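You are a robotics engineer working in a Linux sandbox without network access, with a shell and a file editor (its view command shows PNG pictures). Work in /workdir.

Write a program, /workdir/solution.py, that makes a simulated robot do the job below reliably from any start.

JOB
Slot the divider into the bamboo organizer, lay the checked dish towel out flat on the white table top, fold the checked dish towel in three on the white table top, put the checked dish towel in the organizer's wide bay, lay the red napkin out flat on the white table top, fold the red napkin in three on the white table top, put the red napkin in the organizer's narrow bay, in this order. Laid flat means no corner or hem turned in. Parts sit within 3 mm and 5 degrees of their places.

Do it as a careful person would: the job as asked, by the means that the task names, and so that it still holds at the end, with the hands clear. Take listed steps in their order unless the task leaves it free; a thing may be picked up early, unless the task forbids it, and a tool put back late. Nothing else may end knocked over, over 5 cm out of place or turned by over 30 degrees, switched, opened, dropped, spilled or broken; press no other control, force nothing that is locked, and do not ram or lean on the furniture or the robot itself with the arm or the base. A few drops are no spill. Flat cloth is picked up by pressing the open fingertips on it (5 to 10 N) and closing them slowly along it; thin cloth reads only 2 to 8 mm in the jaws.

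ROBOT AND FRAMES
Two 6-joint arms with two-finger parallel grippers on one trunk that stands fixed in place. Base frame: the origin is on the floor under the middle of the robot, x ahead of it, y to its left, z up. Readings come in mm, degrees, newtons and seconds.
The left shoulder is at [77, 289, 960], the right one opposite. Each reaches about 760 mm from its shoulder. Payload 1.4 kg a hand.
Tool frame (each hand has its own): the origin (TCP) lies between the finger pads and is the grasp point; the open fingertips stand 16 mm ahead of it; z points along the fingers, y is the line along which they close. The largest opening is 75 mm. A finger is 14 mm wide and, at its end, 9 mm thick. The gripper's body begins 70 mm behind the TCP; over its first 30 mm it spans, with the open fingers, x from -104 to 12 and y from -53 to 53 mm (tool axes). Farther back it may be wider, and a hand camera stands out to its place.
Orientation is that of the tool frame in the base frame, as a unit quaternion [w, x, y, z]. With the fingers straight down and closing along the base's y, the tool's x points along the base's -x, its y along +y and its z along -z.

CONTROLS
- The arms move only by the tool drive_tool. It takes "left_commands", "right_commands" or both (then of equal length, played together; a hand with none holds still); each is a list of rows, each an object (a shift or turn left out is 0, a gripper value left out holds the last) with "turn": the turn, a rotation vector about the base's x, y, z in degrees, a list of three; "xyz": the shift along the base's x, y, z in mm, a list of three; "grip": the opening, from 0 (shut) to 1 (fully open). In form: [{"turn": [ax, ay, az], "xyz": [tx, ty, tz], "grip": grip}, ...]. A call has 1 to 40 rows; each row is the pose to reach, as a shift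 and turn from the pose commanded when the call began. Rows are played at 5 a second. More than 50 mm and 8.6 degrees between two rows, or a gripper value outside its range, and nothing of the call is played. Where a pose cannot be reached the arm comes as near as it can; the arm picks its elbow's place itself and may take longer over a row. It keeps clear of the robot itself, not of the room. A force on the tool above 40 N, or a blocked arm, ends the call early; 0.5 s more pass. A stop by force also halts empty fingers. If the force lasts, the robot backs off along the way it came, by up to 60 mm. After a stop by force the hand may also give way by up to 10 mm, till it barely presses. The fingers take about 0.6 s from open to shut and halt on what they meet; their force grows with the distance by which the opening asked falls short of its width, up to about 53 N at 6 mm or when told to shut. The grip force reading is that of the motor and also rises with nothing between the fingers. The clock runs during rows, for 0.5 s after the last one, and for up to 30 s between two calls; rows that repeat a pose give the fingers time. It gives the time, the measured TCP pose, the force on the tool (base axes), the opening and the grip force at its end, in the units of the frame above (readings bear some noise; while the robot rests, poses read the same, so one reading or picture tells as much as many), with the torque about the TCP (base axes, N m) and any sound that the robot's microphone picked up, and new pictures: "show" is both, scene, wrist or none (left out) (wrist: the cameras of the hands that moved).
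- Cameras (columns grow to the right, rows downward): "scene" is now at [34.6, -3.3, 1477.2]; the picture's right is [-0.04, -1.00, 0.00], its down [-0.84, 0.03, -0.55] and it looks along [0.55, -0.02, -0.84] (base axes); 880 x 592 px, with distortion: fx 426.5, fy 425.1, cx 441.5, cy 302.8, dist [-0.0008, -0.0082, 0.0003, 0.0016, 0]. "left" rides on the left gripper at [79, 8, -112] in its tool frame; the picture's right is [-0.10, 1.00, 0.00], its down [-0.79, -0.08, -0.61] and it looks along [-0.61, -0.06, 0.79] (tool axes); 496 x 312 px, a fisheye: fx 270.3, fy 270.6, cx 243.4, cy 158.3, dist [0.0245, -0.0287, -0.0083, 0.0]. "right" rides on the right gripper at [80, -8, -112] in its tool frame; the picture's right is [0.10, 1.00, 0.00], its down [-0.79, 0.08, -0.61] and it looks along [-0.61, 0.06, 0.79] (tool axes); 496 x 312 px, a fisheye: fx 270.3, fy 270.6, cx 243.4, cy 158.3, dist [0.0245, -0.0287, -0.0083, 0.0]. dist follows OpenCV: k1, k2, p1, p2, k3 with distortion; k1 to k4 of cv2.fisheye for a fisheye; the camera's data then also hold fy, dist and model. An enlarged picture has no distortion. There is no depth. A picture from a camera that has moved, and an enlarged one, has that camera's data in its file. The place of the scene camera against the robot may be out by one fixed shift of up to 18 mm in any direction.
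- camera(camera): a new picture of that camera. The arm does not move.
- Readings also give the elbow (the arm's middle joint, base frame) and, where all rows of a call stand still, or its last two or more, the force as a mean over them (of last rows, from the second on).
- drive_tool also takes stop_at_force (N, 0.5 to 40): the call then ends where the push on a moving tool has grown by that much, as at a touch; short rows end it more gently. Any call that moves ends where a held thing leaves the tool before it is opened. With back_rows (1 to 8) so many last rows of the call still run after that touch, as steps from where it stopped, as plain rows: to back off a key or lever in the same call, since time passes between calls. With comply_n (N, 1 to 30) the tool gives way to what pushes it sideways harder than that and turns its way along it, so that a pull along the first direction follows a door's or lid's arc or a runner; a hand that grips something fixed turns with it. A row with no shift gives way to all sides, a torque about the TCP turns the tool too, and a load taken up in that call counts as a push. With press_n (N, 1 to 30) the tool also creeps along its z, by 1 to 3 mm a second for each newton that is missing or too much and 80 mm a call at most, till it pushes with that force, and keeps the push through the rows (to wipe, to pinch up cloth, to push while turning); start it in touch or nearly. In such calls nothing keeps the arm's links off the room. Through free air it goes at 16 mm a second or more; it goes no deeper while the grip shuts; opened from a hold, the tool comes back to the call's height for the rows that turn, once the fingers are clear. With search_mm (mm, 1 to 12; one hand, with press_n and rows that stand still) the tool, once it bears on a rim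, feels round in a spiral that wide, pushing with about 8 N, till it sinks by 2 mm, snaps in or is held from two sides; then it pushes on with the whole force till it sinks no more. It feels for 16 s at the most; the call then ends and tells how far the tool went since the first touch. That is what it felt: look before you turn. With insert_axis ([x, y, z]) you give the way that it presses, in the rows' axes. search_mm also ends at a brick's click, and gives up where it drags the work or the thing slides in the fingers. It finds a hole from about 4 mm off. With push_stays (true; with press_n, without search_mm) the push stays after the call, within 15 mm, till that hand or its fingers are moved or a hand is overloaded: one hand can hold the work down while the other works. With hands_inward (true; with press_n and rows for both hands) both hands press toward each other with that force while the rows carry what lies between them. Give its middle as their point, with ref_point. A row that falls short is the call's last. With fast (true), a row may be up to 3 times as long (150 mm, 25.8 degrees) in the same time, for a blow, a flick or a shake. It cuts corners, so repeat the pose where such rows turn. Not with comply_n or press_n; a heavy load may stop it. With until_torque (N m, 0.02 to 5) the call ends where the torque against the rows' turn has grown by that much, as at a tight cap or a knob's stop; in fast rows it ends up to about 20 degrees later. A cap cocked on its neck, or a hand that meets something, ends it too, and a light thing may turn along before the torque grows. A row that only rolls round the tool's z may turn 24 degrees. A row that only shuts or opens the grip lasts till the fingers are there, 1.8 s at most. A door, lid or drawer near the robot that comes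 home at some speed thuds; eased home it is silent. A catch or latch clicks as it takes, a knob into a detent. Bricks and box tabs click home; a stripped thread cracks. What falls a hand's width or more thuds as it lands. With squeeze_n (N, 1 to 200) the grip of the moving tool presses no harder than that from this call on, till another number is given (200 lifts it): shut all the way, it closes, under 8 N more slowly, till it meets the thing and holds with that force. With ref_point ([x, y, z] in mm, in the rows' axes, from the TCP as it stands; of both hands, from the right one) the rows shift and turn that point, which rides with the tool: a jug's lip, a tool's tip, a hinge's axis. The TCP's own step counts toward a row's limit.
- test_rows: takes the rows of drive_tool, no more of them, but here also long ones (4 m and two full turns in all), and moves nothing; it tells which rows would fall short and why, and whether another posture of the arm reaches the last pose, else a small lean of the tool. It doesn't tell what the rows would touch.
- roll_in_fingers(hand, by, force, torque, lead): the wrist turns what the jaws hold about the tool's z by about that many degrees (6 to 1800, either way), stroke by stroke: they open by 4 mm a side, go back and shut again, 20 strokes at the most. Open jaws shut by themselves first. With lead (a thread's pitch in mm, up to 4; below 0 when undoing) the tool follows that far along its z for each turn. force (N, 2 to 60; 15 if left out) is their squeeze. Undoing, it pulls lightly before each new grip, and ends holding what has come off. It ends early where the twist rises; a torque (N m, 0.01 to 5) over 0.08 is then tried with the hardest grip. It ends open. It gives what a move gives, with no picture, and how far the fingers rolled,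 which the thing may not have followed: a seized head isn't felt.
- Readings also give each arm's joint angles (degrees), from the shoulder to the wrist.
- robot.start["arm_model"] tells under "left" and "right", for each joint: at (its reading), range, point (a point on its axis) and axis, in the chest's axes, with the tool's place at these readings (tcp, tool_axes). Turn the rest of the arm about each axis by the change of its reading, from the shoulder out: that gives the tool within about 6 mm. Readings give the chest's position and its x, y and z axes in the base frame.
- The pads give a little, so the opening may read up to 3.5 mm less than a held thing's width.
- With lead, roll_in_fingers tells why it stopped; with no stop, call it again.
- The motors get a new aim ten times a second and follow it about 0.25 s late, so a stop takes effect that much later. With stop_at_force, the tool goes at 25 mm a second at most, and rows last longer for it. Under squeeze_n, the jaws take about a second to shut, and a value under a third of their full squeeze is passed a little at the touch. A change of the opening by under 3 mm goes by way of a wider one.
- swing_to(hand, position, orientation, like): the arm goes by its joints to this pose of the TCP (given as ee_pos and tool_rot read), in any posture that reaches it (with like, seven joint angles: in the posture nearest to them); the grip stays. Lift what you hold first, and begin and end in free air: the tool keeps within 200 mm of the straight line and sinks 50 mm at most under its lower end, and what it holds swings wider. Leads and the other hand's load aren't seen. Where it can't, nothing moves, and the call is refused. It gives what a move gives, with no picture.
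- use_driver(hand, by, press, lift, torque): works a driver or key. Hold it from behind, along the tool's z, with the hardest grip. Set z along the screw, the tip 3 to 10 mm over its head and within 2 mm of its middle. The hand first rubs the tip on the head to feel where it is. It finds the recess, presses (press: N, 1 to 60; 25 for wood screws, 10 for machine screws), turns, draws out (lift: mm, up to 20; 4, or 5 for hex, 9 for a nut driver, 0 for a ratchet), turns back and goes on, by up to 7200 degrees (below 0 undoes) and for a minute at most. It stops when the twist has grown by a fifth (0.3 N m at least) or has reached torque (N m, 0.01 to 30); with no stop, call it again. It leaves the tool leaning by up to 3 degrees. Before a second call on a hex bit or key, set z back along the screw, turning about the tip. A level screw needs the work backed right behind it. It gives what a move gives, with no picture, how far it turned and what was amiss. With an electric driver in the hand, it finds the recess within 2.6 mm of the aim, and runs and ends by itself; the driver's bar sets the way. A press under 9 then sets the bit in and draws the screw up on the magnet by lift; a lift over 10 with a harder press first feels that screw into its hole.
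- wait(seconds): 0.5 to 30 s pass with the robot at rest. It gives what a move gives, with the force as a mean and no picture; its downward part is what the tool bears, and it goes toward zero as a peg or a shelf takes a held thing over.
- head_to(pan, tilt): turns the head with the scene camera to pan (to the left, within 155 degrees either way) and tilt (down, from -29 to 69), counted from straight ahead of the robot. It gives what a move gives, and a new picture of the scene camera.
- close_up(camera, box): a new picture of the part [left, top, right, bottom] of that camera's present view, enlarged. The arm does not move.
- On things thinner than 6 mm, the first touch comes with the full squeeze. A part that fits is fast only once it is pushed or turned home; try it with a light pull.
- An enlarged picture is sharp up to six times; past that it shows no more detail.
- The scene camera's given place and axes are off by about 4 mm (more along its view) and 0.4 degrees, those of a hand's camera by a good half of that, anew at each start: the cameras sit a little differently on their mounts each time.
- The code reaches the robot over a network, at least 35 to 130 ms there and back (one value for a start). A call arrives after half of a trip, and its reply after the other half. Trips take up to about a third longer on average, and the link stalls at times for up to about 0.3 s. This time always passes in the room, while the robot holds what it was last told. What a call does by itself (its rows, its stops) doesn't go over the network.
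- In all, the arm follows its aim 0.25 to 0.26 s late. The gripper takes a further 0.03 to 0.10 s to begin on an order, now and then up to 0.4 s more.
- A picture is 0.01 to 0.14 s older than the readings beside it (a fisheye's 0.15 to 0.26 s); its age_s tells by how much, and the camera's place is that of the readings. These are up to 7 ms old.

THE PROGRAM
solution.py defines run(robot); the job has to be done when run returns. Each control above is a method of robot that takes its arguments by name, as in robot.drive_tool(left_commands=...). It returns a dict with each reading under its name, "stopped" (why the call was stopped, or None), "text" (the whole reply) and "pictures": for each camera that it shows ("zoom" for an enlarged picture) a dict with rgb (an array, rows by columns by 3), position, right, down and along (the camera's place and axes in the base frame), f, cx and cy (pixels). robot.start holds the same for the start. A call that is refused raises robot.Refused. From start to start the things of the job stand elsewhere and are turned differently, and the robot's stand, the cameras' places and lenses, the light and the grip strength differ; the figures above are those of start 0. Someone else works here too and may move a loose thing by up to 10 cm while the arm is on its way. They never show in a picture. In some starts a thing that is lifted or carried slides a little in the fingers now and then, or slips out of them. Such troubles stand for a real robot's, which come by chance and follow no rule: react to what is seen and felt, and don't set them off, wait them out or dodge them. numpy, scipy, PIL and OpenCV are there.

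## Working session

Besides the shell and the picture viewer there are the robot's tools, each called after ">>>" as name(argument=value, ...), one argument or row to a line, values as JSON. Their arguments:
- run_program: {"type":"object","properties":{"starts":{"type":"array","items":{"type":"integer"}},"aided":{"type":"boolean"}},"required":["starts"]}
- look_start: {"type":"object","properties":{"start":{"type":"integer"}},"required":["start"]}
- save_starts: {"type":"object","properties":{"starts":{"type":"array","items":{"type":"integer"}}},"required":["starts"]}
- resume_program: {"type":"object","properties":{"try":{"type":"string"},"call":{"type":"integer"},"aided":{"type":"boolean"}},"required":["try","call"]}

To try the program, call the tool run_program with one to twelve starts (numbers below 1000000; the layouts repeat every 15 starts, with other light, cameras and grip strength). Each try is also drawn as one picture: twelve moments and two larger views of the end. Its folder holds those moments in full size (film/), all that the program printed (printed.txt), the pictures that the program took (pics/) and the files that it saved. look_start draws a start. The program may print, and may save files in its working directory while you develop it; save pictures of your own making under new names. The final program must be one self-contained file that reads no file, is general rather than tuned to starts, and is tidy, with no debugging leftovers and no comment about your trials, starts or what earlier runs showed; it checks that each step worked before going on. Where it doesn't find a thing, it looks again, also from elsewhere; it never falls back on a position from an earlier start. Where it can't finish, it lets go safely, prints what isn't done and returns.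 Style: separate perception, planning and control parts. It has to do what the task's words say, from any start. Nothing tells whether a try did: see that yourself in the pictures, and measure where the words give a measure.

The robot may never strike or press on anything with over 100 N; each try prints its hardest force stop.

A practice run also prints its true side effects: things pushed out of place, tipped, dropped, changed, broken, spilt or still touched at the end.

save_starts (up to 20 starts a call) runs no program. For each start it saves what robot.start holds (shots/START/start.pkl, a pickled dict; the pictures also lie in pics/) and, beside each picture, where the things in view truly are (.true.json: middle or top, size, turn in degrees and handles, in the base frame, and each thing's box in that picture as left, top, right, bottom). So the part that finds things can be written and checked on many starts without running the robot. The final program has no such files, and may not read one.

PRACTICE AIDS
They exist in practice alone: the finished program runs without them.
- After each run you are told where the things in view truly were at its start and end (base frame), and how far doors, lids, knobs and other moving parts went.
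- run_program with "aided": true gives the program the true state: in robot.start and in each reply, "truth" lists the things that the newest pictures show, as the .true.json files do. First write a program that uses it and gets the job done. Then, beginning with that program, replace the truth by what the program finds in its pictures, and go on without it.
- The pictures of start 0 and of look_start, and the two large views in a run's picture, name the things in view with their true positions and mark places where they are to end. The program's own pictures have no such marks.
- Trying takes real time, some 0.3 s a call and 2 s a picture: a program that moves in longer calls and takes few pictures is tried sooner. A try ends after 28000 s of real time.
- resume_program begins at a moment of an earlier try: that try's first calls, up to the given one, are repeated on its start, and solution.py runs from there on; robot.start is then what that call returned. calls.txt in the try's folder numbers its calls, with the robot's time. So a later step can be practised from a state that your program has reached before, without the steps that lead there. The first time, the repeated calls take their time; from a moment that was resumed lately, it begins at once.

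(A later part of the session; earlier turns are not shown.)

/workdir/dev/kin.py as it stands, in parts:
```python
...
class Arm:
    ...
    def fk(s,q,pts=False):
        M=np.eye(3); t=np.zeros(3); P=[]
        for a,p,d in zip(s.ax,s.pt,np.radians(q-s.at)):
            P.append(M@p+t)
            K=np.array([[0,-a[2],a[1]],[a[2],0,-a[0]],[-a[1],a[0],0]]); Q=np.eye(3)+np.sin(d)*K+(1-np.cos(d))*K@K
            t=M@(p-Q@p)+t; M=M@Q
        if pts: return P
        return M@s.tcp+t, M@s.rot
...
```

```bash
cd /workdir; cat > dev/lib.py <<'EOF'
import numpy as np, time, pickle, cv2
from scipy.spatial.transform import Rotation as R

SIDE={'left':1.0,'right':-1.0}
UP=np.array([0,0,1.0])
np.set_printoptions(precision=1,suppress=True,linewidth=200)
def unit(v):
    v=np.asarray(v,float); return v/np.linalg.norm(v,axis=-1,keepdims=True)
def rot(axis,deg): return R.from_rotvec(unit(axis)*np.radians(deg)).as_matrix()
def rotvec(M): return np.degrees(R.from_matrix(M).as_rotvec())
def heading(deg): return np.array([np.cos(np.radians(deg)),np.sin(np.radians(deg)),0.0])
DOWN=np.diag([-1.0,1.0,-1.0])
def tool(yaw=0,pitch=0,roll=0):
    """yaw: heading of the tool's -x; pitch leans the fingers toward that heading; roll leans them to its left."""
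    return rot(UP,yaw)@rot([1,0,0],roll)@rot([0,1,0],-pitch)@DOWN

def joints(hand,p,M):
    base=np.array([60,300*SIDE[hand],960.0])
    w=np.asarray(p,float)-M@np.array([44,0,166.3])-base
    az=np.arctan2(w[1],w[0]); er=np.array([np.cos(az),np.sin(az),0]); et=np.array([-er[1],er[0],0])
    z=M[:,2]; q5=np.degrees(np.arccos(np.clip(z@et,-1,1)))
    pit=np.arctan2(z@er,z[2])%(2*np.pi)
    a=np.sin(pit)*er+np.cos(pit)*UP; b=-np.cos(pit)*er+np.sin(pit)*UP
    q6=np.degrees(np.arctan2(M[:,1]@b,-M[:,0]@b))
    v=w-74.1*a; r,h=v@er-20,v[2]; L1,L2=264,252.3
    c=(r*r+h*h-L1*L1-L2*L2)/(2*L1*L2)
    if abs(c)>1: return None
    e=np.arccos(c); q2=np.arctan2(r,h)-np.arctan2(L2*np.sin(e),L1+L2*np.cos(e))
    q2=np.degrees(q2); q3=np.degrees(e)+13.8
    return np.array([-SIDE[hand]*np.degrees(az),q2,q3,np.degrees(pit)-q2-q3,q5,q6])
LO=np.array([-148,-88,28,-88,2,-118.]); HI=np.array([173,118,175,88,178,118.])
def margin(hand,p,M):
    q=joints(hand,p,M)
    return -99 if q is None else min((q-LO).min(),(HI-q).min())
def azim(hand,p): return np.degrees(np.arctan2(p[1]-300*SIDE[hand],p[0]-60))
def min_pitch(hand,p,yaw,lo=0,m=4):
    for t in range(lo,91,2):
        if margin(hand,p,tool(yaw,t))>=m: return t
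    return None

class Cam:
    def __init__(s,d):
        s.d=d; s.rgb=d.get('rgb'); s.p=np.array(d['position'],float); s.M=np.array([d['right'],d['down'],d['along']],float)
        s.f=d['f']; s.fy=d.get('fy',d['f']); s.c=np.array([d['cx'],d['cy']]); s.dist=np.array(d.get('dist',[0]*5),float); s.fish=d.get('model')=='fisheye'
        s.K=np.array([[s.f,0,s.c[0]],[0,s.fy,s.c[1]],[0,0,1.]])
    def proj(s,P):
        P=np.asarray(P,float); X=((P.reshape(-1,3)-s.p)@s.M.T).reshape(-1,1,3)
        uv=(cv2.fisheye.projectPoints if s.fish else cv2.projectPoints)(X,np.zeros(3),np.zeros(3),s.K,s.dist)[0]
        return uv.reshape(P.shape[:-1]+(2,))
    def ray(s,uv):
        uv=np.asarray(uv,float); x=(cv2.fisheye.undistortPoints if s.fish else cv2.undistortPoints)(uv.reshape(-1,1,2),s.K,s.dist).reshape(-1,2)
        return (np.c_[x,np.ones(len(x))]@s.M).reshape(uv.shape[:-1]+(3,))
    def onz(s,uv,z):
        r=s.ray(uv); return s.p+r*((z-s.p[2])/r[...,2])[...,None]

class Bot:
    def __init__(s,robot):
        s.r=robot; s.st=dict(robot.start); s.pics=dict(robot.start.get('pictures',{})); s.t0=time.time(); s.n=0
    def note(s,o):
        s.n+=1; s.st.update(o); s.pics.update(o.get('pictures',{})); return o
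    def call(s,name,**kw): return s.note(getattr(s.r,name)(**kw))
    def pos(s,h): return np.array(s.st[h+'_ee_pos'])
    def rot(s,h):
        q=s.st[h+'_tool_rot']; return R.from_quat([q[1],q[2],q[3],q[0]]).as_matrix()
    def force(s,h): return np.array(s.st[h+'_wrist_force'])
    def opening(s,h): return s.st[h+'_opening']
    def truth(s,name):
        for t in s.st.get('truth',[]):
            if name in t['name']: return t
    def log(s,tag,*hands):
        print(f"[{s.n} t={s.st['time']:.1f} real={time.time()-s.t0:.0f}] {tag}",*[f"| {h} p={s.pos(h)} F={s.force(h)} o={s.opening(h)} gf={s.st[h+'_finger_force']}" for h in hands],flush=True)
    def rows(s,plan,**kw):
        """plan: hand -> list of (pos, M, grip) absolute, one per row"""
        p0={h:(s.pos(h),s.rot(h)) for h in plan}; n=len(next(iter(plan.values()))); show=kw.pop('show',None)
        for i in range(0,n,40):
            a={}
            for h,L in plan.items():
                P,M=p0[h]; rows=[]
                for p,m,g in L[i:i+40]:
                    row=dict(xyz=(p-P).tolist(),turn=rotvec(m@M.T).tolist())
                    if g is not None: row['grip']=float(g)
                    rows.append(row)
                a[h+'_commands']=rows; p0[h]=L[i:i+40][-1][:2]
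            if show and i+40>=n: a['show']=show
            o=s.call('drive_tool',**a,**kw)
            for l in o['text'].split('\n'):
                if not any(k in l for k in ('time:','_ee_pos','_tool_rot','wrist_force','ft_torque','_opening','finger_force','joint angles','_elbow','chest','head pan','mean force','joints allow')): print('    !',l[:260])
            if o['stopped']: print('    stopped:',o['stopped']); break
        return o
    def move(s,ways,step=40,turn=8,hold=0,**kw):
        """ways: hand -> list of waypoints (pos, M or None, grip or None)"""
        cur={h:(s.pos(h),s.rot(h)) for h in ways}; plan={h:[] for h in ways}
        steps=step if isinstance(step,(list,tuple)) else [step]*99
        for k in range(len(next(iter(ways.values())))):
            seg={}; n=1
            for h,W in ways.items():
                p,m,g=(tuple(W[k])+(None,None))[:3]; p=cur[h][0] if p is None else np.array(p,float); m=cur[h][1] if m is None else m
                rv=rotvec(m@cur[h][1].T); seg[h]=(p,m,g,rv)
                n=max(n,int(np.ceil(np.linalg.norm(p-cur[h][0])/steps[k])),int(np.ceil(np.linalg.norm(rv)/turn)))
            for h,(p,m,g,rv) in seg.items():
                P,M=cur[h]
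                plan[h]+=[(P+(p-P)*i/n,R.from_rotvec(np.radians(rv)*i/n).as_matrix()@M,g) for i in range(1,n+1)]
                cur[h]=(p,m)
        for h in plan: plan[h]+=[plan[h][-1]]*hold
        return s.rows(plan,**kw)
    def go(s,h,p,M=None,g=None,**kw): return s.move({h:[(p,M,g)]},**kw)
    def zoom(s,P,pad=20,cam='scene'):
        uv=Cam(s.pics[cam]).proj(np.array(P,float).reshape(-1,3)); a=uv.min(0)-pad; b=uv.max(0)+pad
        H,W=s.pics[cam]['rgb'].shape[:2]
        o=s.call('close_up',camera=cam,box=[int(max(a[0],0)),int(max(a[1],0)),int(min(b[0],W)),int(min(b[1],H))])
        return Cam(o['pictures']['zoom'])
PARK={h:(np.array([250,400*SIDE[h],1020.]),tool(25*SIDE[h],5)) for h in SIDE}
EOF
python3 - <<'EOF'
import sys; sys.path.insert(0,'/workdir/dev')
from lib import *
from kin import Arm
d=pickle.load(open('/workdir/shots/0/start.pkl','rb'))
rng=np.random.default_rng(0)
for h in SIDE:
    A=Arm(d['arm_model'][h])
    for i in range(4):
        q=np.array([20,40,70,30,90,0])+rng.uniform(-40,40,6); p,M=A.fk(q); print(h,q,joints(h,p,M))
print(tool(0,30)[:,2],tool(0,0,30)[:,2])
EOF
cat > dev/mk.sh <<'EOF'
#!/bin/bash
# concatenate the given dev files into solution.py
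cd /workdir/dev; cat "$@" > ../solution.py
EOF
chmod +x dev/mk.sh
cat > dev/e1.py <<'EOF'
def run(robot):
    b=Bot(robot)
    b.move({h:[PARK[h]] for h in SIDE})
    b.call('head_to',pan=0,tilt=56)
    t=b.truth('divider'); c=np.array(t['centre']); yaw=t['yaw']
    u=heading(yaw)
    p=c+np.array([0,0,26-8.])+u*10
    h='right'
    best=None
    for roll in range(0,60,2):
        for pit in (0,-10,-20,10,20,-30):
            M=tool(yaw,pit,roll)
            if margin(h,p,M)>3 and margin(h,p+[0,0,40],M)>3: best=(pit,roll); break
        if best: break
    print(best,joints(h,p,M))
    pre=p-60*M[:,2]+[0,0,20]
    b.move({h:[([350,-250,950],tool(-30,10),0.6),(pre,M,0.6)]}); b.log('pre',h)
    b.go(h,pre,M); b.log('pre',h); print(pre, rotvec(b.rot(h)@M.T))
    b.zoom([p-u*150,p+u*150,pre],30)
    b.go(h,p,M,step=15); b.log('at',h); print(p)
    b.go(h,p,M,step=15,show='wrist'); b.log('at',h)
    b.zoom([p-u*80,p+u*80],30)
    b.move({h:[(None,None,0.0)]},hold=3,squeeze_n=6); b.log('closed',h)
    b.zoom([p-u*80,p+u*80],30); print(b.truth('divider'),b.truth('rest'))
    b.go(h,p-M[:,2]*15+[0,0,10],step=5); b.log('lift',h)
    b.zoom([p-u*80,p+u*80],30); print(b.truth('divider'),b.truth('rest'))
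    b.go(h,p-M[:,2]*50+[0,0,30],step=10); b.log('lift',h)
    b.zoom([p-u*80,p+u*80],30); print(b.truth('divider'),b.truth('rest'))
    b.move({h:[(None,None,0.0)]},hold=3,squeeze_n=200); b.log('closed',h)
    b.move({h:[([500,-250,880],tool(-30,0,5)),([485,-345,850],tool(0,0))]},show='both'); b.log('over',h)
    print(b.truth('divider'),b.truth('rest'),rotvec(b.rot(h)@DOWN.T))
    b.zoom([[320,-345,780],[650,-345,860]],30)
EOF
dev/mk.sh lib.py e1.py
```

```text
left [ 31.   21.6  33.3  -8.7 115.1  33. ] [ 31.   21.5  33.4  -8.8  64.9 -33. ]
left [ 28.5  58.4  73.5  64.8 115.3 -39.8] [28.5 58.4 73.5 64.8 64.7 39.8]
left [ 48.6   2.7  88.4   4.1 119.1   3.3] [48.6  2.7 88.4  4.  60.9 -3.3]
left [  4.   33.8  32.3  -0.1 103.6  11.8] [  4.   33.7  32.4  -0.2  76.3 -11.8]
right [ 29.2  30.7 109.8  68.5 104.8  12. ] [ 29.2  30.7 109.8  68.4 104.8  12. ]
right [ 35.1  31.1  40.8  47.7  92.  -15.2] [ 35.1  31.1  40.9  47.7  92.  -15.2]
right [ 18.9  71.2 104.7  18.6  95.7 -14.3] [ 18.9  71.1 104.8  18.6  95.7 -14.3]
right [27.5 27.  61.3 61.2 68.2  9.9] [27.5 27.  61.4 61.2 68.2  9.9]
[ 0.5  0.  -0.9] [ 0.   0.5 -0.9]
```

>>> run_program(
  starts=[0],
  aided=true,
)

```text
start 0: the program ran to its end; ended at 24 s after 17 calls; force stops 0; side effects: linen divider is still touched; picture: runs/003_start0/film.png
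truly, at the start (base frame, mm): bamboo divider middle [633.0, 25.0, 772.0], turned -69.0 degrees; checked dish towel middle [470.0, 50.0, 759.0]; white table top top [635.0, -22.0, 740.0], turned 90.0 degrees; organizer's wide bay top [485.0, -260.0, 744.0], turned 0.0 degrees; red napkin middle [466.0, 354.0, 762.0]; organizer's narrow bay top [485.0, -406.0, 744.0], turned 0.0 degrees; bamboo organizer middle [485.0, -322.0, 762.0], turned 0.0 degrees; slotted rest middle [633.0, 25.0, 751.0], turned -69.0 degrees
truly, at the end (base frame, mm): bamboo divider middle [479.0, -344.0, 838.0], turned -1.0 degrees; checked dish towel middle [470.0, 50.0, 759.0]; white table top top [635.0, -22.0, 740.0], turned 90.0 degrees; organizer's wide bay top [485.0, -260.0, 744.0], turned 0.0 degrees; red napkin middle [466.0, 354.0, 762.0]; organizer's narrow bay top [485.0, -406.0, 744.0], turned 0.0 degrees; bamboo organizer middle [485.0, -322.0, 762.0], turned 0.0 degrees; slotted rest middle [643.0, 29.0, 751.0], turned -70.0 degrees
(0, 34) [25.5 72.4 43.  30.7 92.5 93.7]
[3 t=7.5 real=8] pre | right p=[606.6   4.7 861.4] F=[-1.6 -0.6  0.6] o=45.0 gf=0.0
[4 t=8.3 real=9] pre | right p=[604.3   3.2 857.9] F=[2.8 0.9 0.7] o=45.0 gf=0.0
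[605.3   3.6 859.7] [-0.1 -0.2  0.2]
[6 t=10.3 real=12] at | right p=[637.1  15.  792.6] F=[-5.7 -2.7  0.8] o=45.0 gf=0.0
[636.6  15.7 790. ]
[7 t=11.2 real=16] at | right p=[637.8  16.3 790.1] F=[-6.2 -2.6  0.3] o=45.0 gf=0.1
[9 t=15.4 real=22] closed | right p=[637.4  17.  790.1] F=[3.6 2.1 0. ] o=7.2 gf=35.7
{'name': 'bamboo divider', 'centre': [642.0, 29.0, 778.0], 'size': [298.0, 8.0, 52.0], 'yaw': -70.0, 'tilt': 35, 'foot_top_z': [754.0, 801.0]} {'name': 'slotted rest', 'centre': [653.0, 33.0, 760.0], 'size': [140.0, 44.0, 22.0], 'yaw': -70.0, 'tilt': 27, 'foot_top_z': [740.0, 780.0]}
[11 t=17.4 real=27] lift | right p=[625.2  11.9 806.2] F=[-2.3 -1.8 -1. ] o=7.2 gf=36.4
{'name': 'bamboo divider', 'centre': [629.0, 23.0, 793.0], 'size': [298.0, 8.0, 52.0], 'yaw': -70.0, 'tilt': 34, 'foot_top_z': [769.0, 817.0]} {'name': 'slotted rest', 'centre': [643.0, 29.0, 751.0], 'size': [140.0, 44.0, 22.0], 'yaw': -70.0, 'tilt': 0, 'foot_top_z': [740.0, 762.0]}
[13 t=19.3 real=32] lift | right p=[611.4   5.  861.1] F=[ 0.3  0.5 -2. ] o=7.2 gf=36.0
{'name': 'bamboo divider', 'centre': [616.0, 17.0, 848.0], 'size': [298.0, 8.0, 52.0], 'yaw': -70.0, 'tilt': 34, 'foot_top_z': [824.0, 872.0]} {'name': 'slotted rest', 'centre': [643.0, 29.0, 751.0], 'size': [140.0, 44.0, 22.0], 'yaw': -70.0, 'tilt': 0, 'foot_top_z': [740.0, 762.0]}
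[15 t=21.1 real=36] closed | right p=[611.5   5.1 861.3] F=[ 0.1  0.  -1.6] o=7.2 gf=36.7
[16 t=24.0 real=43] over | right p=[ 486.9 -343.8  854.9] F=[-0.3  0.3  0. ] o=7.2 gf=37.1
{'name': 'bamboo divider', 'centre': [479.0, -344.0, 838.0], 'size': [298.0, 8.0, 52.0], 'yaw': -1.0, 'tilt': 2, 'foot_top_z': [807.0, 869.0]} {'name': 'slotted rest', 'centre': [643.0, 29.0, 751.0], 'size': [140.0, 44.0, 22.0], 'yaw': -70.0, 'tilt': 0, 'foot_top_z': [740.0, 762.0]} [ 0.9 -0.3 -0.3]
```

```bash
cd /workdir; cat > dev/sheet.py <<'EOF'
import sys,glob,os
from PIL import Image, ImageDraw
# usage: sheet.py out cols width files...
out,cols,w=sys.argv[1],int(sys.argv[2]),int(sys.argv[3]); fs=sys.argv[4:]
ims=[Image.open(f).convert('RGB') for f in fs]; h=int(w*2/3)
S=Image.new('RGB',(cols*w,((len(ims)+cols-1)//cols)*h)); D=ImageDraw.Draw(S)
for k,(f,im) in enumerate(zip(fs,ims)):
    s=min(w/im.width,h/im.height); S.paste(im.resize((int(im.width*s),int(im.height*s)),Image.LANCZOS),((k%cols)*w,(k//cols)*h))
    D.text(((k%cols)*w+3,(k//cols)*h+2),os.path.basename(f)[:-4],fill=(0,255,0))
S.save(out)
EOF
ls runs/003_start0/pics/*.png; python3 dev/sheet.py dev/s.png 3 560 $(ls runs/003_start0/pics/*.png | tail -n +5)
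```

```text
runs/003_start0/pics/000_left.png
runs/003_start0/pics/000_right.png
runs/003_start0/pics/000_scene.png
runs/003_start0/pics/002_scene.png
runs/003_start0/pics/005_zoom.png
runs/003_start0/pics/008_right.png
runs/003_start0/pics/009_zoom.png
runs/003_start0/pics/011_zoom.png
runs/003_start0/pics/014_zoom.png
runs/003_start0/pics/016_zoom.png
runs/003_start0/pics/019_right.png
runs/003_start0/pics/019_scene.png
runs/003_start0/pics/020_zoom.png
```

View /workdir/dev/s.png

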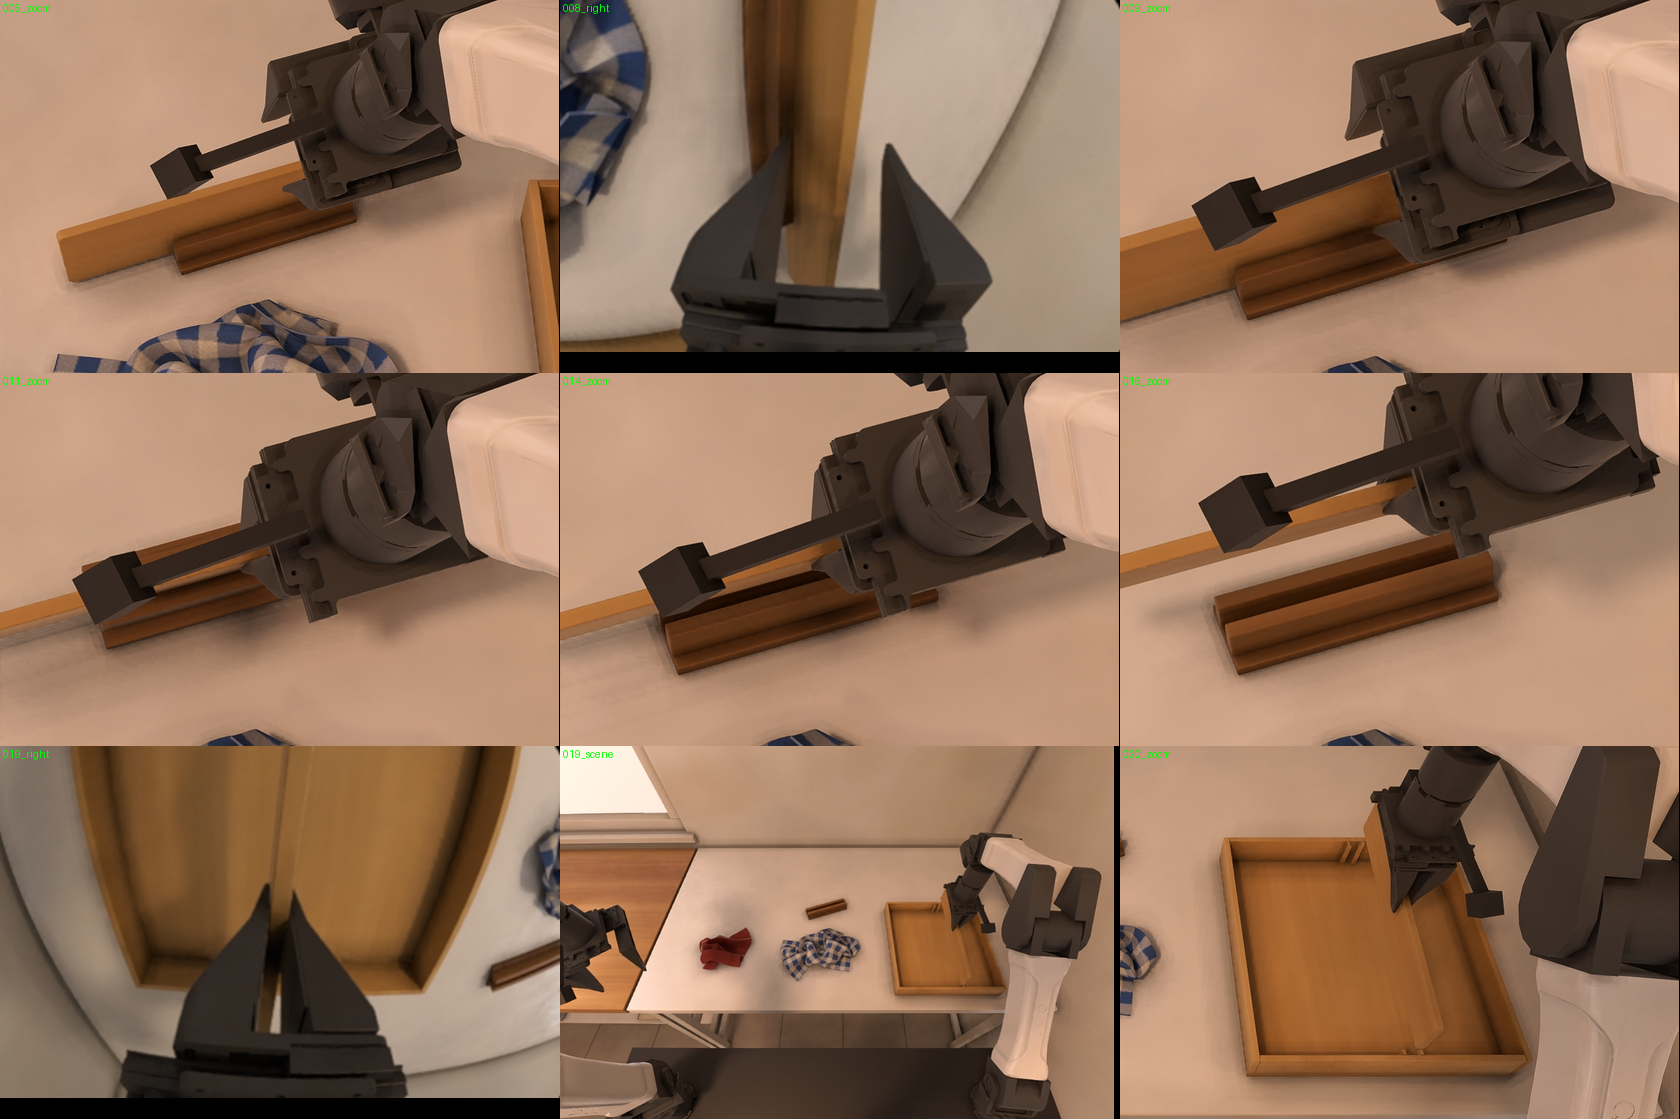

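```bash
cd /workdir; cat > dev/e2.py <<'EOF'
def press_pinch(b,h,p,M,open0=0.55,press=6):
    b.move({h:[(p+[0,0,70],M,open0)]})
    b.go(h,p+[0,0,24],M,step=20); b.log('above',h)
    b.go(h,p+[0,0,-10],M,step=5,stop_at_force=5); b.log('touch',h)
    P,Q=b.pos(h),b.rot(h)
    b.rows({h:[(P,Q,open0)]*3+[(P,Q,open0*(1-i/6)) for i in range(1,7)]+[(P,Q,0)]*2},press_n=press,show='wrist'); b.log('pinch',h)
def run(robot):
    b=Bot(robot); h='right'
    b.call('camera',camera='scene')
    for z in (820,816):
        t=b.truth('divider'); c=np.array(t['centre'])
        b.go(h,b.pos(h)+np.array([485,-344.5,z])-c,rot(UP,-t['yaw'])@b.rot(h),step=10,show='scene'); b.log('d',h); print(b.truth('divider'))
    b.zoom([[320,-345,780],[350,-345,800]],30); b.zoom([[630,-345,780],[650,-345,800]],30)
    b.go(h,b.pos(h)-[0,0,50],step=5,stop_at_force=8,show='scene'); b.log('in',h); print(b.truth('divider'),b.truth('bamboo org'))
    b.move({h:[(None,None,0.4)]},hold=2); b.go(h,b.pos(h)+[0,0,100],show='scene'); print(b.truth('divider'),b.truth('bamboo org'))
    C=np.array(b.truth('towel')['corners']); c=C.mean(0)
    for h,k in (('right',2),('left',3)):
        p=C[k]+unit(c-C[k])*18; p[2]=740
        yaw=azim(h,p); pit=min_pitch(h,p+[0,0,70],yaw); print(h,p,yaw,pit)
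        M=tool(yaw,pit)
        b.move({h:[([400,200*SIDE[h],900],tool(yaw,pit))]})
        press_pinch(b,h,p,M)
        b.zoom([p],40)
    b.move({h:[(b.pos(h)+[0,0,40],None)] for h in SIDE},step=15,show='both'); b.log('lift','left','right'); print(b.truth('towel'))
    b.move({h:[([480,70+100*SIDE[h],1050],tool(-20*SIDE[h],30))] for h in SIDE},step=25,show='both'); b.log('lift','left','right'); print(b.truth('towel'))
    b.move({h:[([480,70+150*SIDE[h],1050],tool(-20*SIDE[h],30))] for h in SIDE},step=15,show='both'); b.log('lift','left','right'); print(b.truth('towel'))
EOF
dev/mk.sh lib.py e2.py
```

```text
(no output)
```

>>> resume_program(
  try="003_start0",
  call=16,
  aided=true,
)

```text
start 0: the program ran to its end; ended at 68 s after 23 calls; force stops 0; side effects: check towel is still touched; picture: runs/004_start0/film.png
truly, at the start (base frame, mm): bamboo divider middle [633.0, 25.0, 772.0], turned -69.0 degrees; checked dish towel middle [470.0, 50.0, 759.0]; white table top top [635.0, -22.0, 740.0], turned 90.0 degrees; organizer's wide bay top [485.0, -260.0, 744.0], turned 0.0 degrees; red napkin middle [466.0, 354.0, 762.0]; organizer's narrow bay top [485.0, -406.0, 744.0], turned 0.0 degrees; bamboo organizer middle [485.0, -322.0, 762.0], turned 0.0 degrees; slotted rest middle [633.0, 25.0, 751.0], turned -69.0 degrees
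truly, at the end (base frame, mm): bamboo divider middle [486.0, -345.0, 790.0], turned 0.0 degrees; checked dish towel middle [457.0, 42.0, 939.0]; organizer's wide bay top [486.0, -260.0, 744.0], turned 0.0 degrees; red napkin middle [466.0, 354.0, 762.0]; organizer's narrow bay top [486.0, -406.0, 744.0], turned 0.0 degrees; slotted rest middle [644.0, 29.0, 751.0], turned -70.0 degrees; bamboo organizer middle [486.0, -322.0, 762.0], turned 0.0 degrees
t': 7, 'foot_top_z': [745.0, 835.0]} {'name': 'bamboo organizer', 'centre': [486.0, -322.0, 762.0], 'size': [314.0, 298.0, 45.0], 'yaw': 0.0, 'tilt': 0, 'foot_top_z': [740.0, 785.0]}
right [531.   -4.7 740. ] 32.083669021549284 20
[11 t=37.4 real=23] above | right p=[529.9  -5.3 765. ] F=[ 0.5 -0.2  1.8] o=41.1 gf=0.0
    ! stopped in row 4 (right hand): the force on the tool changed by as much as was asked; the commanded pose now lies on the row's line, as far along as the tool got
    stopped: stopped in row 4 (right hand): the force on the tool changed by as much as was asked; the commanded pose now lies on the row's line, as far along as the tool got
[12 t=38.8 real=26] touch | right p=[530.6  -4.9 759.4] F=[2.6 1.  2.1] o=41.1 gf=0.2
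[13 t=47.0 real=45] pinch | right p=[538.3  -3.6 757.7] F=[-2.4 -1.1  7.6] o=7.3 gf=9.5
left [508.7 149.  740. ] -18.59679022895711 0
[17 t=52.0 real=57] above | left p=[506.8 149.  765.8] F=[-0.8  0.5  1.3] o=41.2 gf=0.1
    ! stopped in row 5 (left hand): the force on the tool changed by as much as was asked; the commanded pose now lies on the row's line, as far along as the tool got
    stopped: stopped in row 5 (left hand): the force on the tool changed by as much as was asked; the commanded pose now lies on the row's line, as far along as the tool got
[18 t=53.5 real=60] touch | left p=[506.7 149.  757.5] F=[-0.3  0.6  1.4] o=41.2 gf=0.1
[19 t=61.8 real=75] pinch | left p=[504.5 146.9 756.2] F=[ 4.1 -1.5  9.7] o=1.8 gf=53.0
[21 t=63.2 real=83] lift | left p=[506.1 147.7 787.9] F=[ 0.2  0.2 -1.1] o=1.8 gf=52.3 | right p=[538.1  -4.3 794.3] F=[-0.3  0.  -1.6] o=6.4 gf=7.1
{'name': 'checked dish towel', 'centre': [473.0, 50.0, 764.0], 'corners': [[371.0, 111.0, 742.0], [404.0, -47.0, 741.0], [562.0, 4.0, 752.0], [523.0, 150.0, 770.0]], 'top_z': 801.0}
[22 t=66.0 real=92] lift | left p=[ 482.5  170.5 1051.1] F=[-1.1  0.  -0.7] o=1.8 gf=53.5 | right p=[ 480.2  -29.2 1053.8] F=[-3.1 -2.1 -1.6] o=6.3 gf=6.4
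{'name': 'checked dish towel', 'centre': [463.0, 42.0, 935.0], 'corners': [[438.0, -70.0, 970.0], [508.0, -102.0, 884.0], [503.0, 166.0, 1041.0], [423.0, 197.0, 800.0]], 'top_z': 1062.0}
[23 t=67.5 real=99] lift | left p=[ 476.8  208.7 1050.8] F=[ 2.8 -5.5  1.5] o=1.8 gf=52.8 | right p=[ 482.7  -66.5 1051.7] F=[3.2 6.5 2. ] o=7.1 gf=10.7
{'name': 'checked dish towel', 'centre': [457.0, 41.0, 939.0], 'corners': [[405.0, -84.0, 845.0], [466.0, -90.0, 987.0], [497.0, 200.0, 1042.0], [433.0, 215.0, 797.0]], 'top_z': 1059.0}
```

```bash
cd /workdir; head -c 2600 runs/004_start0/printed.txt; ls runs/004_start0/pics/*.png | xargs -n1 basename | tr '\n' ' '; python3 dev/sheet.py dev/s.png 3 560 $(ls runs/004_start0/pics/*.png | tail -n 15)
```

```text
[2 t=25.5 real=5] d | right p=[ 491.8 -344.   839.9] F=[-4.7  0.2 -1. ] o=6.7 gf=52.7
{'name': 'bamboo divider', 'centre': [484.0, -345.0, 821.0], 'size': [298.0, 8.0, 52.0], 'yaw': 0.0, 'tilt': 2, 'foot_top_z': [791.0, 851.0]}
[3 t=26.4 real=7] d | right p=[ 493.6 -344.   835.5] F=[ 1.7 -0.7  0. ] o=6.7 gf=52.9
{'name': 'bamboo divider', 'centre': [486.0, -345.0, 817.0], 'size': [298.0, 8.0, 52.0], 'yaw': 0.0, 'tilt': 2, 'foot_top_z': [786.0, 847.0]}
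    ! stopped in row 8 (right hand): the force on the tool changed by as much as was asked; the commanded pose now lies on the row's line, as far along as the tool got
    stopped: stopped in row 8 (right hand): the force on the tool changed by as much as was asked; the commanded pose now lies on the row's line, as far along as the tool got
[6 t=29.0 real=14] in | right p=[ 491.2 -344.1  809.6] F=[ 3.6 -0.6  3.5] o=6.7 gf=52.7
{'name': 'bamboo divider', 'centre': [486.0, -345.0, 790.0], 'size': [298.0, 8.0, 52.0], 'yaw': 0.0, 'tilt': 7, 'foot_top_z': [745.0, 834.0]} {'name': 'bamboo organizer', 'centre': [486.0, -322.0, 762.0], 'size': [314.0, 298.0, 45.0], 'yaw': 0.0, 'tilt': 0, 'foot_top_z': [740.0, 785.0]}
{'name': 'bamboo divider', 'centre': [486.0, -345.0, 790.0], 'size': [298.0, 8.0, 52.0], 'yaw': 0.0, 'tilt': 7, 'foot_top_z': [745.0, 835.0]} {'name': 'bamboo organizer', 'centre': [486.0, -322.0, 762.0], 'size': [314.0, 298.0, 45.0], 'yaw': 0.0, 'tilt': 0, 'foot_top_z': [740.0, 785.0]}
right [531.   -4.7 740. ] 32.083669021549284 20
[11 t=37.4 real=23] above | right p=[529.9  -5.3 765. ] F=[ 0.5 -0.2  1.8] o=41.1 gf=0.0
    ! stopped in row 4 (right hand): the force on the tool changed by as much as was asked; the commanded pose now lies on the row's line, as far along as the tool got
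    stopped: stopped in row 4 (right hand): the force on the tool changed by as much as was asked; the commanded pose now lies on the row's line, as far along as the tool got
[12 t=38.8 real=26] touch | right p=[530.6  -4.9 759.4] F=[2.6 1.  2.1] o=41.1 gf=0.2
[13 t=47.0 real=45] pinch | right p=[538.3  -3.6 757.7] F=[-2.4 -1.1  7.6] o=7.3 gf=9.5
left [508.7 149.  740. ] -18.59679022895711 0
[17 t=52.0 real=57] above | left p=[506.8 149.  765.8] F=[-0.8  0.5  1.3] o=41.2 gf=0.1
    ! stopped in row 5 (left hand): the force on the tool changed by as much as was asked; the commanded pose now lies on the row's line, as far along as the tool got
    stopped: stopped in row 5 (left hand): the force on the tool changed by as much as was asked; the commanded pose now lies on the row's line, as far along as the tool got
[18 t=53020_right.png 020_scene.png 021_scene.png 022_scene.png 023_scene.png 024_zoom.png 025_zoom.png 026_scene.png 028_scene.png 034_right.png 036_zoom.png 042_left.png 044_zoom.png 045_left.png 045_right.png 045_scene.png 046_left.png 046_right.png 046_scene.png 047_left.png 047_right.png 047_scene.png 
```

View /workdir/dev/s.png

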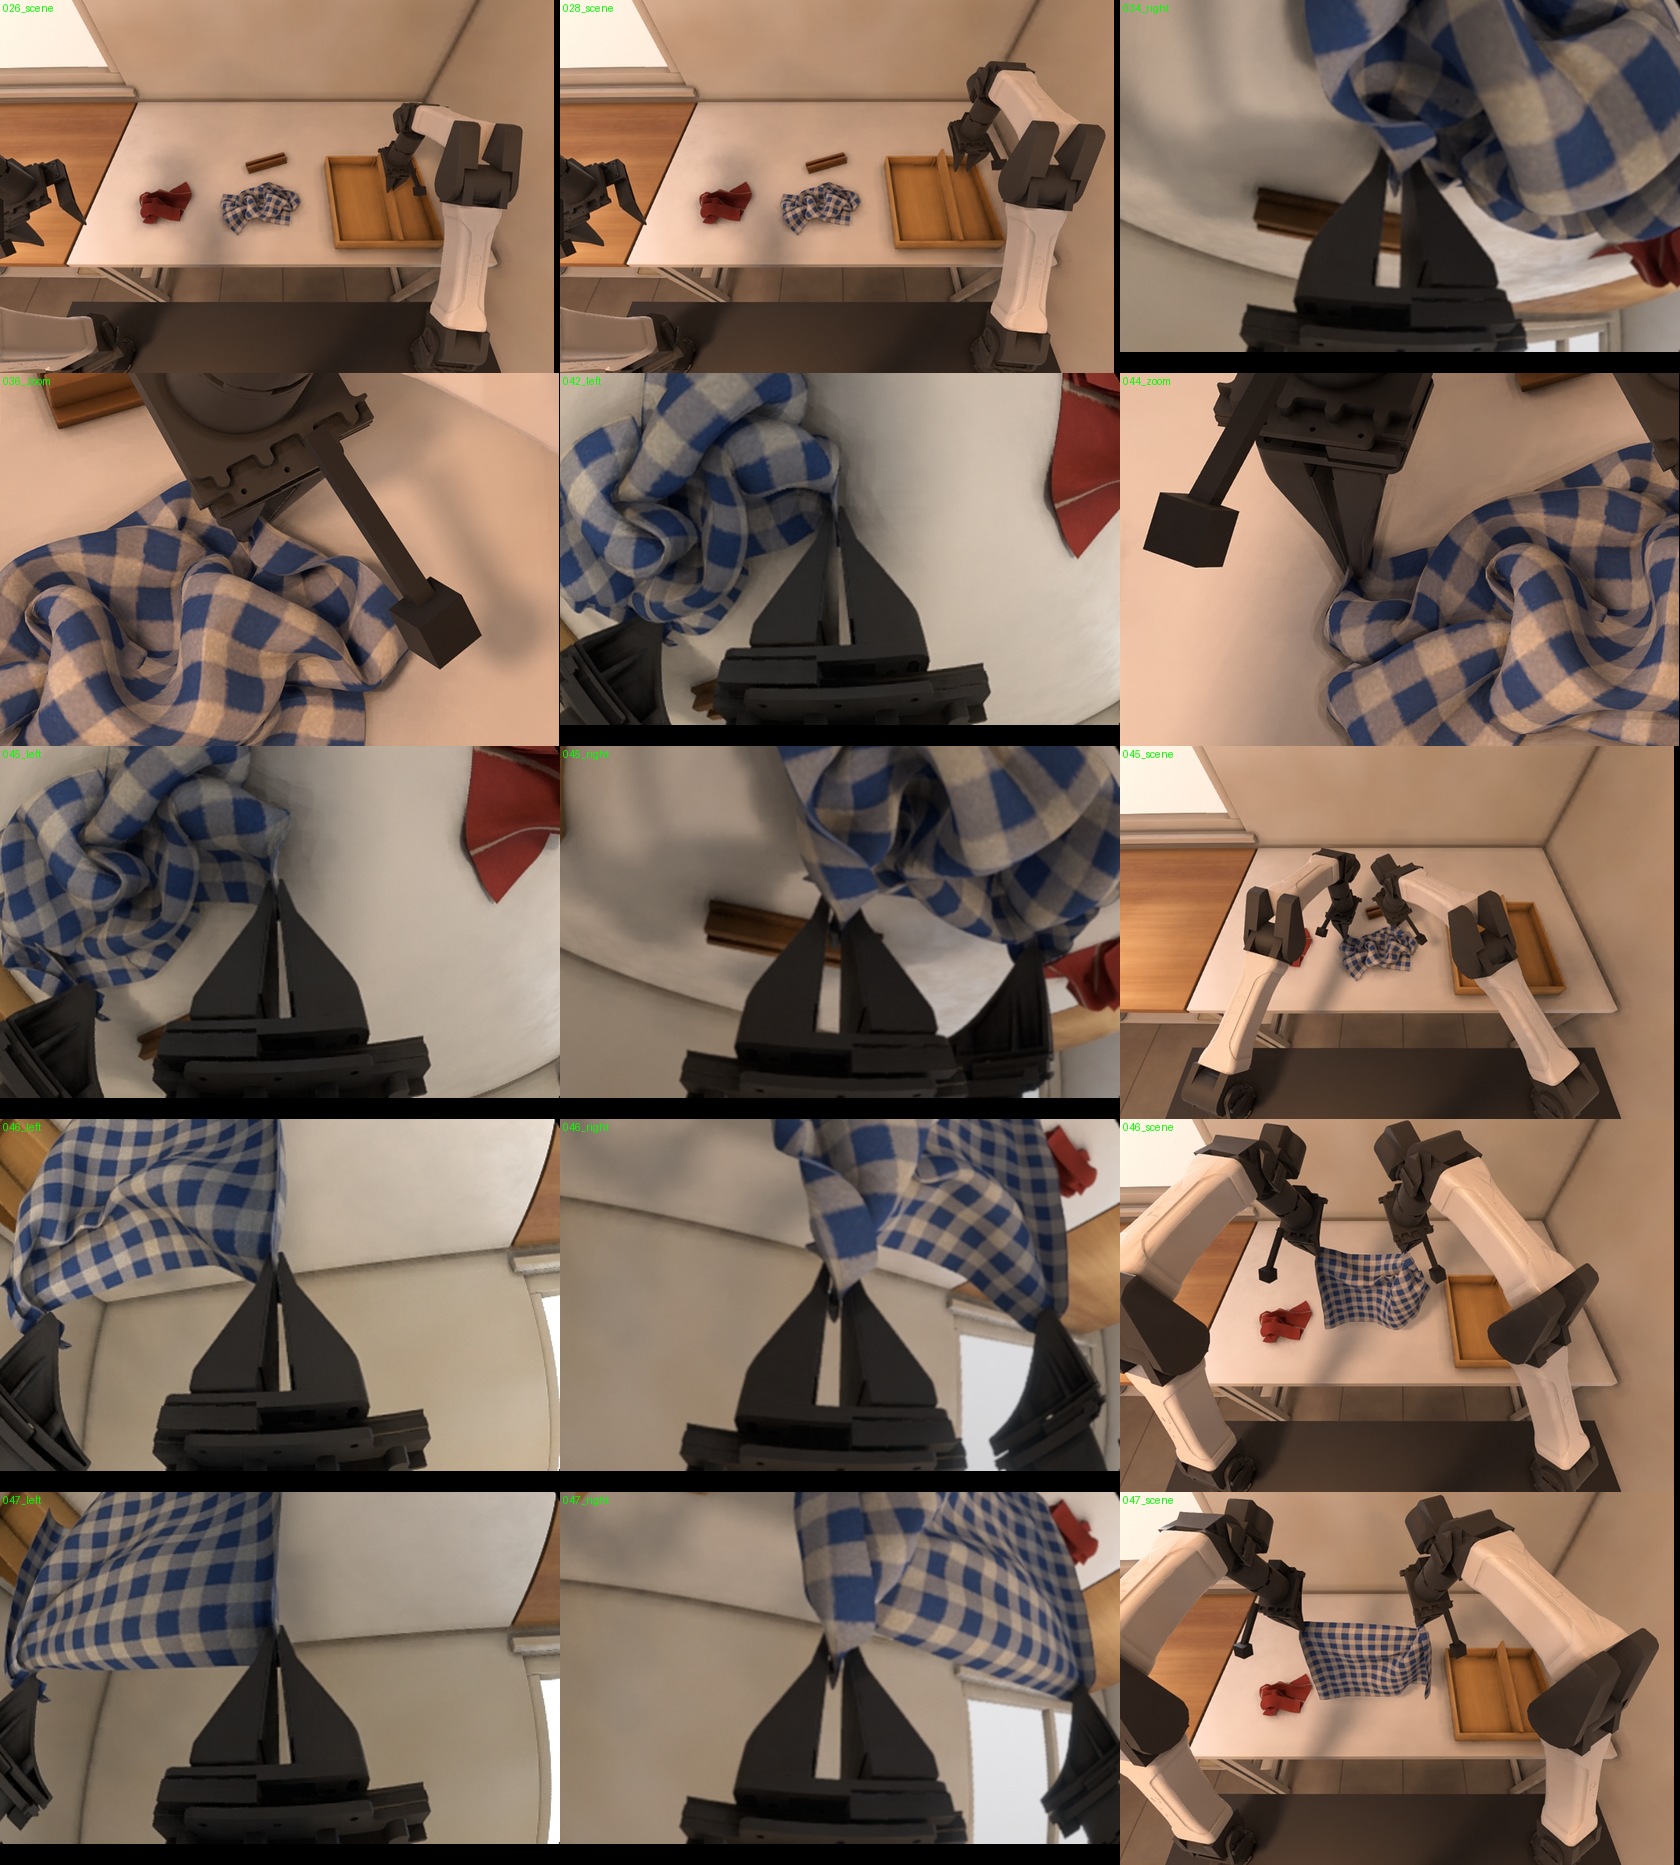

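```bash
cd /workdir; tail -3 runs/004_start0/calls.txt; cat > dev/cl.py <<'EOF'
def press_pinch(b,h,p,M,open0=0.5,press=6,show='wrist'):
    b.move({h:[(p+[0,0,70],M,open0),(p+[0,0,26],M)]},step=[40,20])
    b.go(h,p+[0,0,26],M,step=20)
    b.go(h,p+[0,0,-10],M,step=5,stop_at_force=5); b.log('touch',h)
    P,Q=b.pos(h),b.rot(h)
    b.rows({h:[(P,Q,open0*(1-i/3)) for i in range(0,4)]},press_n=press,show=show); b.log('pinch',h)
def park(b,hands=SIDE,g=0.5):
    b.move({h:[(b.pos(h)+[0,0,max(0,880-b.pos(h)[2])],None),PARK[h]+(g,)] for h in hands})
def view(b,name='towel'):
    z=b.zoom([[290,-160,740],[290,280,740],[600,-160,740],[600,280,740]],5); b.call('camera',camera='scene')
    t=b.truth(name); C=np.array(t['corners']); print(t,np.linalg.norm(C-np.roll(C,1,0),axis=1)); return C
def both(x,y,z,span,pitch=15,g=None,toe=20):
    return {h:(np.array([x,y+span/2*SIDE[h],z]),tool(-toe*SIDE[h],pitch),g) for h in SIDE}
def path(*W): return {h:[w[h] for w in W] for h in W[0]}
def stretch(b,maxspan):
    y=(b.pos('left')[1]+b.pos('right')[1])/2
    b.move({h:[(np.array([b.pos(h)[0],y+maxspan/2*SIDE[h],b.pos(h)[2]]),None)] for h in SIDE},step=6,stop_at_force=5,show='scene'); b.log('stretch','left','right')
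    return np.linalg.norm(b.pos('left')-b.pos('right'))
EOF
cat > dev/e3.py <<'EOF'
def run(robot):
    b=Bot(robot)
    sp=268
    b.move(path(both(400,50,1040,sp,25),both(280,50,1020,sp,10),both(280,50,880,sp,10)),step=25,hold=3,show='scene'); b.log('front','left','right'); print(b.truth('towel'))
    b.move(path(both(380,50,800,sp,15),both(540,50,775,sp,20)),step=20,show='scene'); b.log('laid','left','right'); print(b.truth('towel'))
    b.move(path(both(560,50,760,sp,20),both(560,50,760,sp,20,0.4)),step=10,hold=2); b.log('laid','left','right')
    park(b); C=view(b)
    c=C.mean(0)
    near=np.argsort(C[:,0])[:2]; near=near[np.argsort(C[near,1])]
    for h,k in (('right',near[0]),('left',near[1])):
        p=C[k]+[14,-14*SIDE[h],0]; p[2]=740
        M=tool(-20*SIDE[h],0)
        press_pinch(b,h,p,M)
    b.move({h:[(b.pos(h)+[0,0,40],None)] for h in SIDE},step=15,show='wrist'); b.log('lift','left','right')
    sp=np.linalg.norm(b.pos('left')-b.pos('right'))
    b.move(path(both(420,50,950,sp-20,15),both(430,50,1060,sp-20,25)),step=25,hold=3,show='scene'); print(b.truth('towel'))
    sp=stretch(b,420); print('span',sp,b.truth('towel'))
    sp-=6
    b.move(path(both(280,50,1020,sp,10),both(280,50,880,sp,10)),step=25,hold=3); b.log('front','left','right')
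    b.move(path(both(380,50,800,sp,15),both(540,50,775,sp,20)),step=20,show='both'); b.log('laid','left','right'); print(b.truth('towel'))
    b.move(path(both(560,50,760,sp,20),both(560,50,760,sp,20,0.4)),step=10,hold=2,show='wrist'); b.log('laid','left','right')
    park(b); C=view(b)
EOF
dev/mk.sh lib.py cl.py e3.py
```

```text
37 63.2 s drive_tool
38 66.0 s drive_tool
39 67.5 s drive_tool
```

>>> resume_program(
  try="004_start0",
  call=39,
  aided=true,
)

```text
start 0: the program ran to its end; ended at 113 s after 23 calls; force stops 2, the hardest at 55 N; side effects: none; picture: runs/005_start0/film.png
truly, at the start (base frame, mm): bamboo divider middle [633.0, 25.0, 772.0], turned -69.0 degrees; checked dish towel middle [470.0, 50.0, 759.0]; white table top top [635.0, -22.0, 740.0], turned 90.0 degrees; organizer's wide bay top [485.0, -260.0, 744.0], turned 0.0 degrees; red napkin middle [466.0, 354.0, 762.0]; organizer's narrow bay top [485.0, -406.0, 744.0], turned 0.0 degrees; bamboo organizer middle [485.0, -322.0, 762.0], turned 0.0 degrees; slotted rest middle [633.0, 25.0, 751.0], turned -69.0 degrees
truly, at the end (base frame, mm): bamboo divider middle [484.0, -343.0, 790.0], turned 0.0 degrees; checked dish towel middle [466.0, 193.0, 749.0]; white table top top [635.0, -22.0, 740.0], turned 90.0 degrees; organizer's wide bay top [484.0, -258.0, 744.0], turned 0.0 degrees; red napkin middle [471.0, 356.0, 761.0]; organizer's narrow bay top [484.0, -404.0, 744.0], turned 0.0 degrees; bamboo organizer middle [484.0, -320.0, 762.0], turned 0.0 degrees
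he commanded pose now lies on the row's line, as far along as the tool got
[13 t=90.8 real=45] touch | left p=[341.8 192.1 757. ] F=[ 0.8 -0.9  1.9] o=37.9 gf=0.1
    ! stops so far: 2, the hardest at 55 N
[14 t=92.6 real=49] pinch | left p=[338.6 191.8 756.5] F=[ 1.1 -0.7  7.8] o=0.9 gf=52.5
    ! stops so far: 2, the hardest at 55 N
[15 t=93.8 real=53] lift | left p=[342.  190.3 792.1] F=[ 0.1 -0.1 -1.6] o=0.9 gf=52.8 | right p=[ 359.8 -168.3  838.5] F=[ 1.   0.5 -1.2] o=0.0 gf=41.0
    ! stops so far: 2, the hardest at 55 N
{'name': 'checked dish towel', 'centre': [466.0, 173.0, 849.0], 'corners': [[316.0, 173.0, 741.0], [527.0, 12.0, 741.0], [573.0, 150.0, 767.0], [409.0, 260.0, 857.0]], 'top_z': 1056.0}
    ! stops so far: 2, the hardest at 55 N
    ! stopped in row 2 (right hand): the force on the tool changed by as much as was asked; the commanded pose now lies on the row's line, as far along as the tool got
    stopped: stopped in row 2 (right hand): the force on the tool changed by as much as was asked; the commanded pose now lies on the row's line, as far along as the tool got
[17 t=98.9 real=64] stretch | left p=[ 430.1  225.2 1059.8] F=[-1.3  1.4 -1.7] o=0.9 gf=52.7 | right p=[ 429.4 -123.6 1062.7] F=[-2.6 -1.9 -2.2] o=0.0 gf=40.4
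span 348.8127577942068 {'name': 'checked dish towel', 'centre': [466.0, 175.0, 849.0], 'corners': [[316.0, 173.0, 741.0], [527.0, 13.0, 741.0], [572.0, 152.0, 767.0], [408.0, 256.0, 855.0]], 'top_z': 1055.0}
    ! stops so far: 2, the hardest at 55 N
[18 t=102.7 real=71] front | left p=[279.5 221.3 881.9] F=[-0.7  0.1  1.8] o=0.8 gf=53.2 | right p=[ 279.6 -121.   880.2] F=[-0.8 -0.2 -0.4] o=0.0 gf=40.6
    ! stops so far: 2, the hardest at 55 N
[19 t=106.6 real=85] laid | left p=[541.3 220.5 776. ] F=[-1.9  0.   0.8] o=0.8 gf=52.7 | right p=[ 540.9 -121.4  774.9] F=[-4.1 -1.8 -0.2] o=0.0 gf=40.9
{'name': 'checked dish towel', 'centre': [455.0, 193.0, 751.0], 'corners': [[295.0, 155.0, 741.0], [523.0, 23.0, 741.0], [577.0, 228.0, 758.0], [414.0, 319.0, 771.0]], 'top_z': 780.0}
    ! stops so far: 2, the hardest at 55 N
[20 t=108.6 real=92] laid | left p=[561.1 220.3 763.1] F=[-3.8 -0.4  6. ] o=29.8 gf=0.1 | right p=[ 560.3 -120.3  761.1] F=[-3.1 -0.8  0.1] o=30.1 gf=0.0
    ! stops so far: 2, the hardest at 55 N
{'name': 'checked dish towel', 'centre': [466.0, 193.0, 749.0], 'corners': [[300.0, 163.0, 741.0], [518.0, 14.0, 741.0], [617.0, 261.0, 760.0], [422.0, 317.0, 771.0]], 'top_z': 778.0} [198.7 264.1 266.8 203.2]
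```

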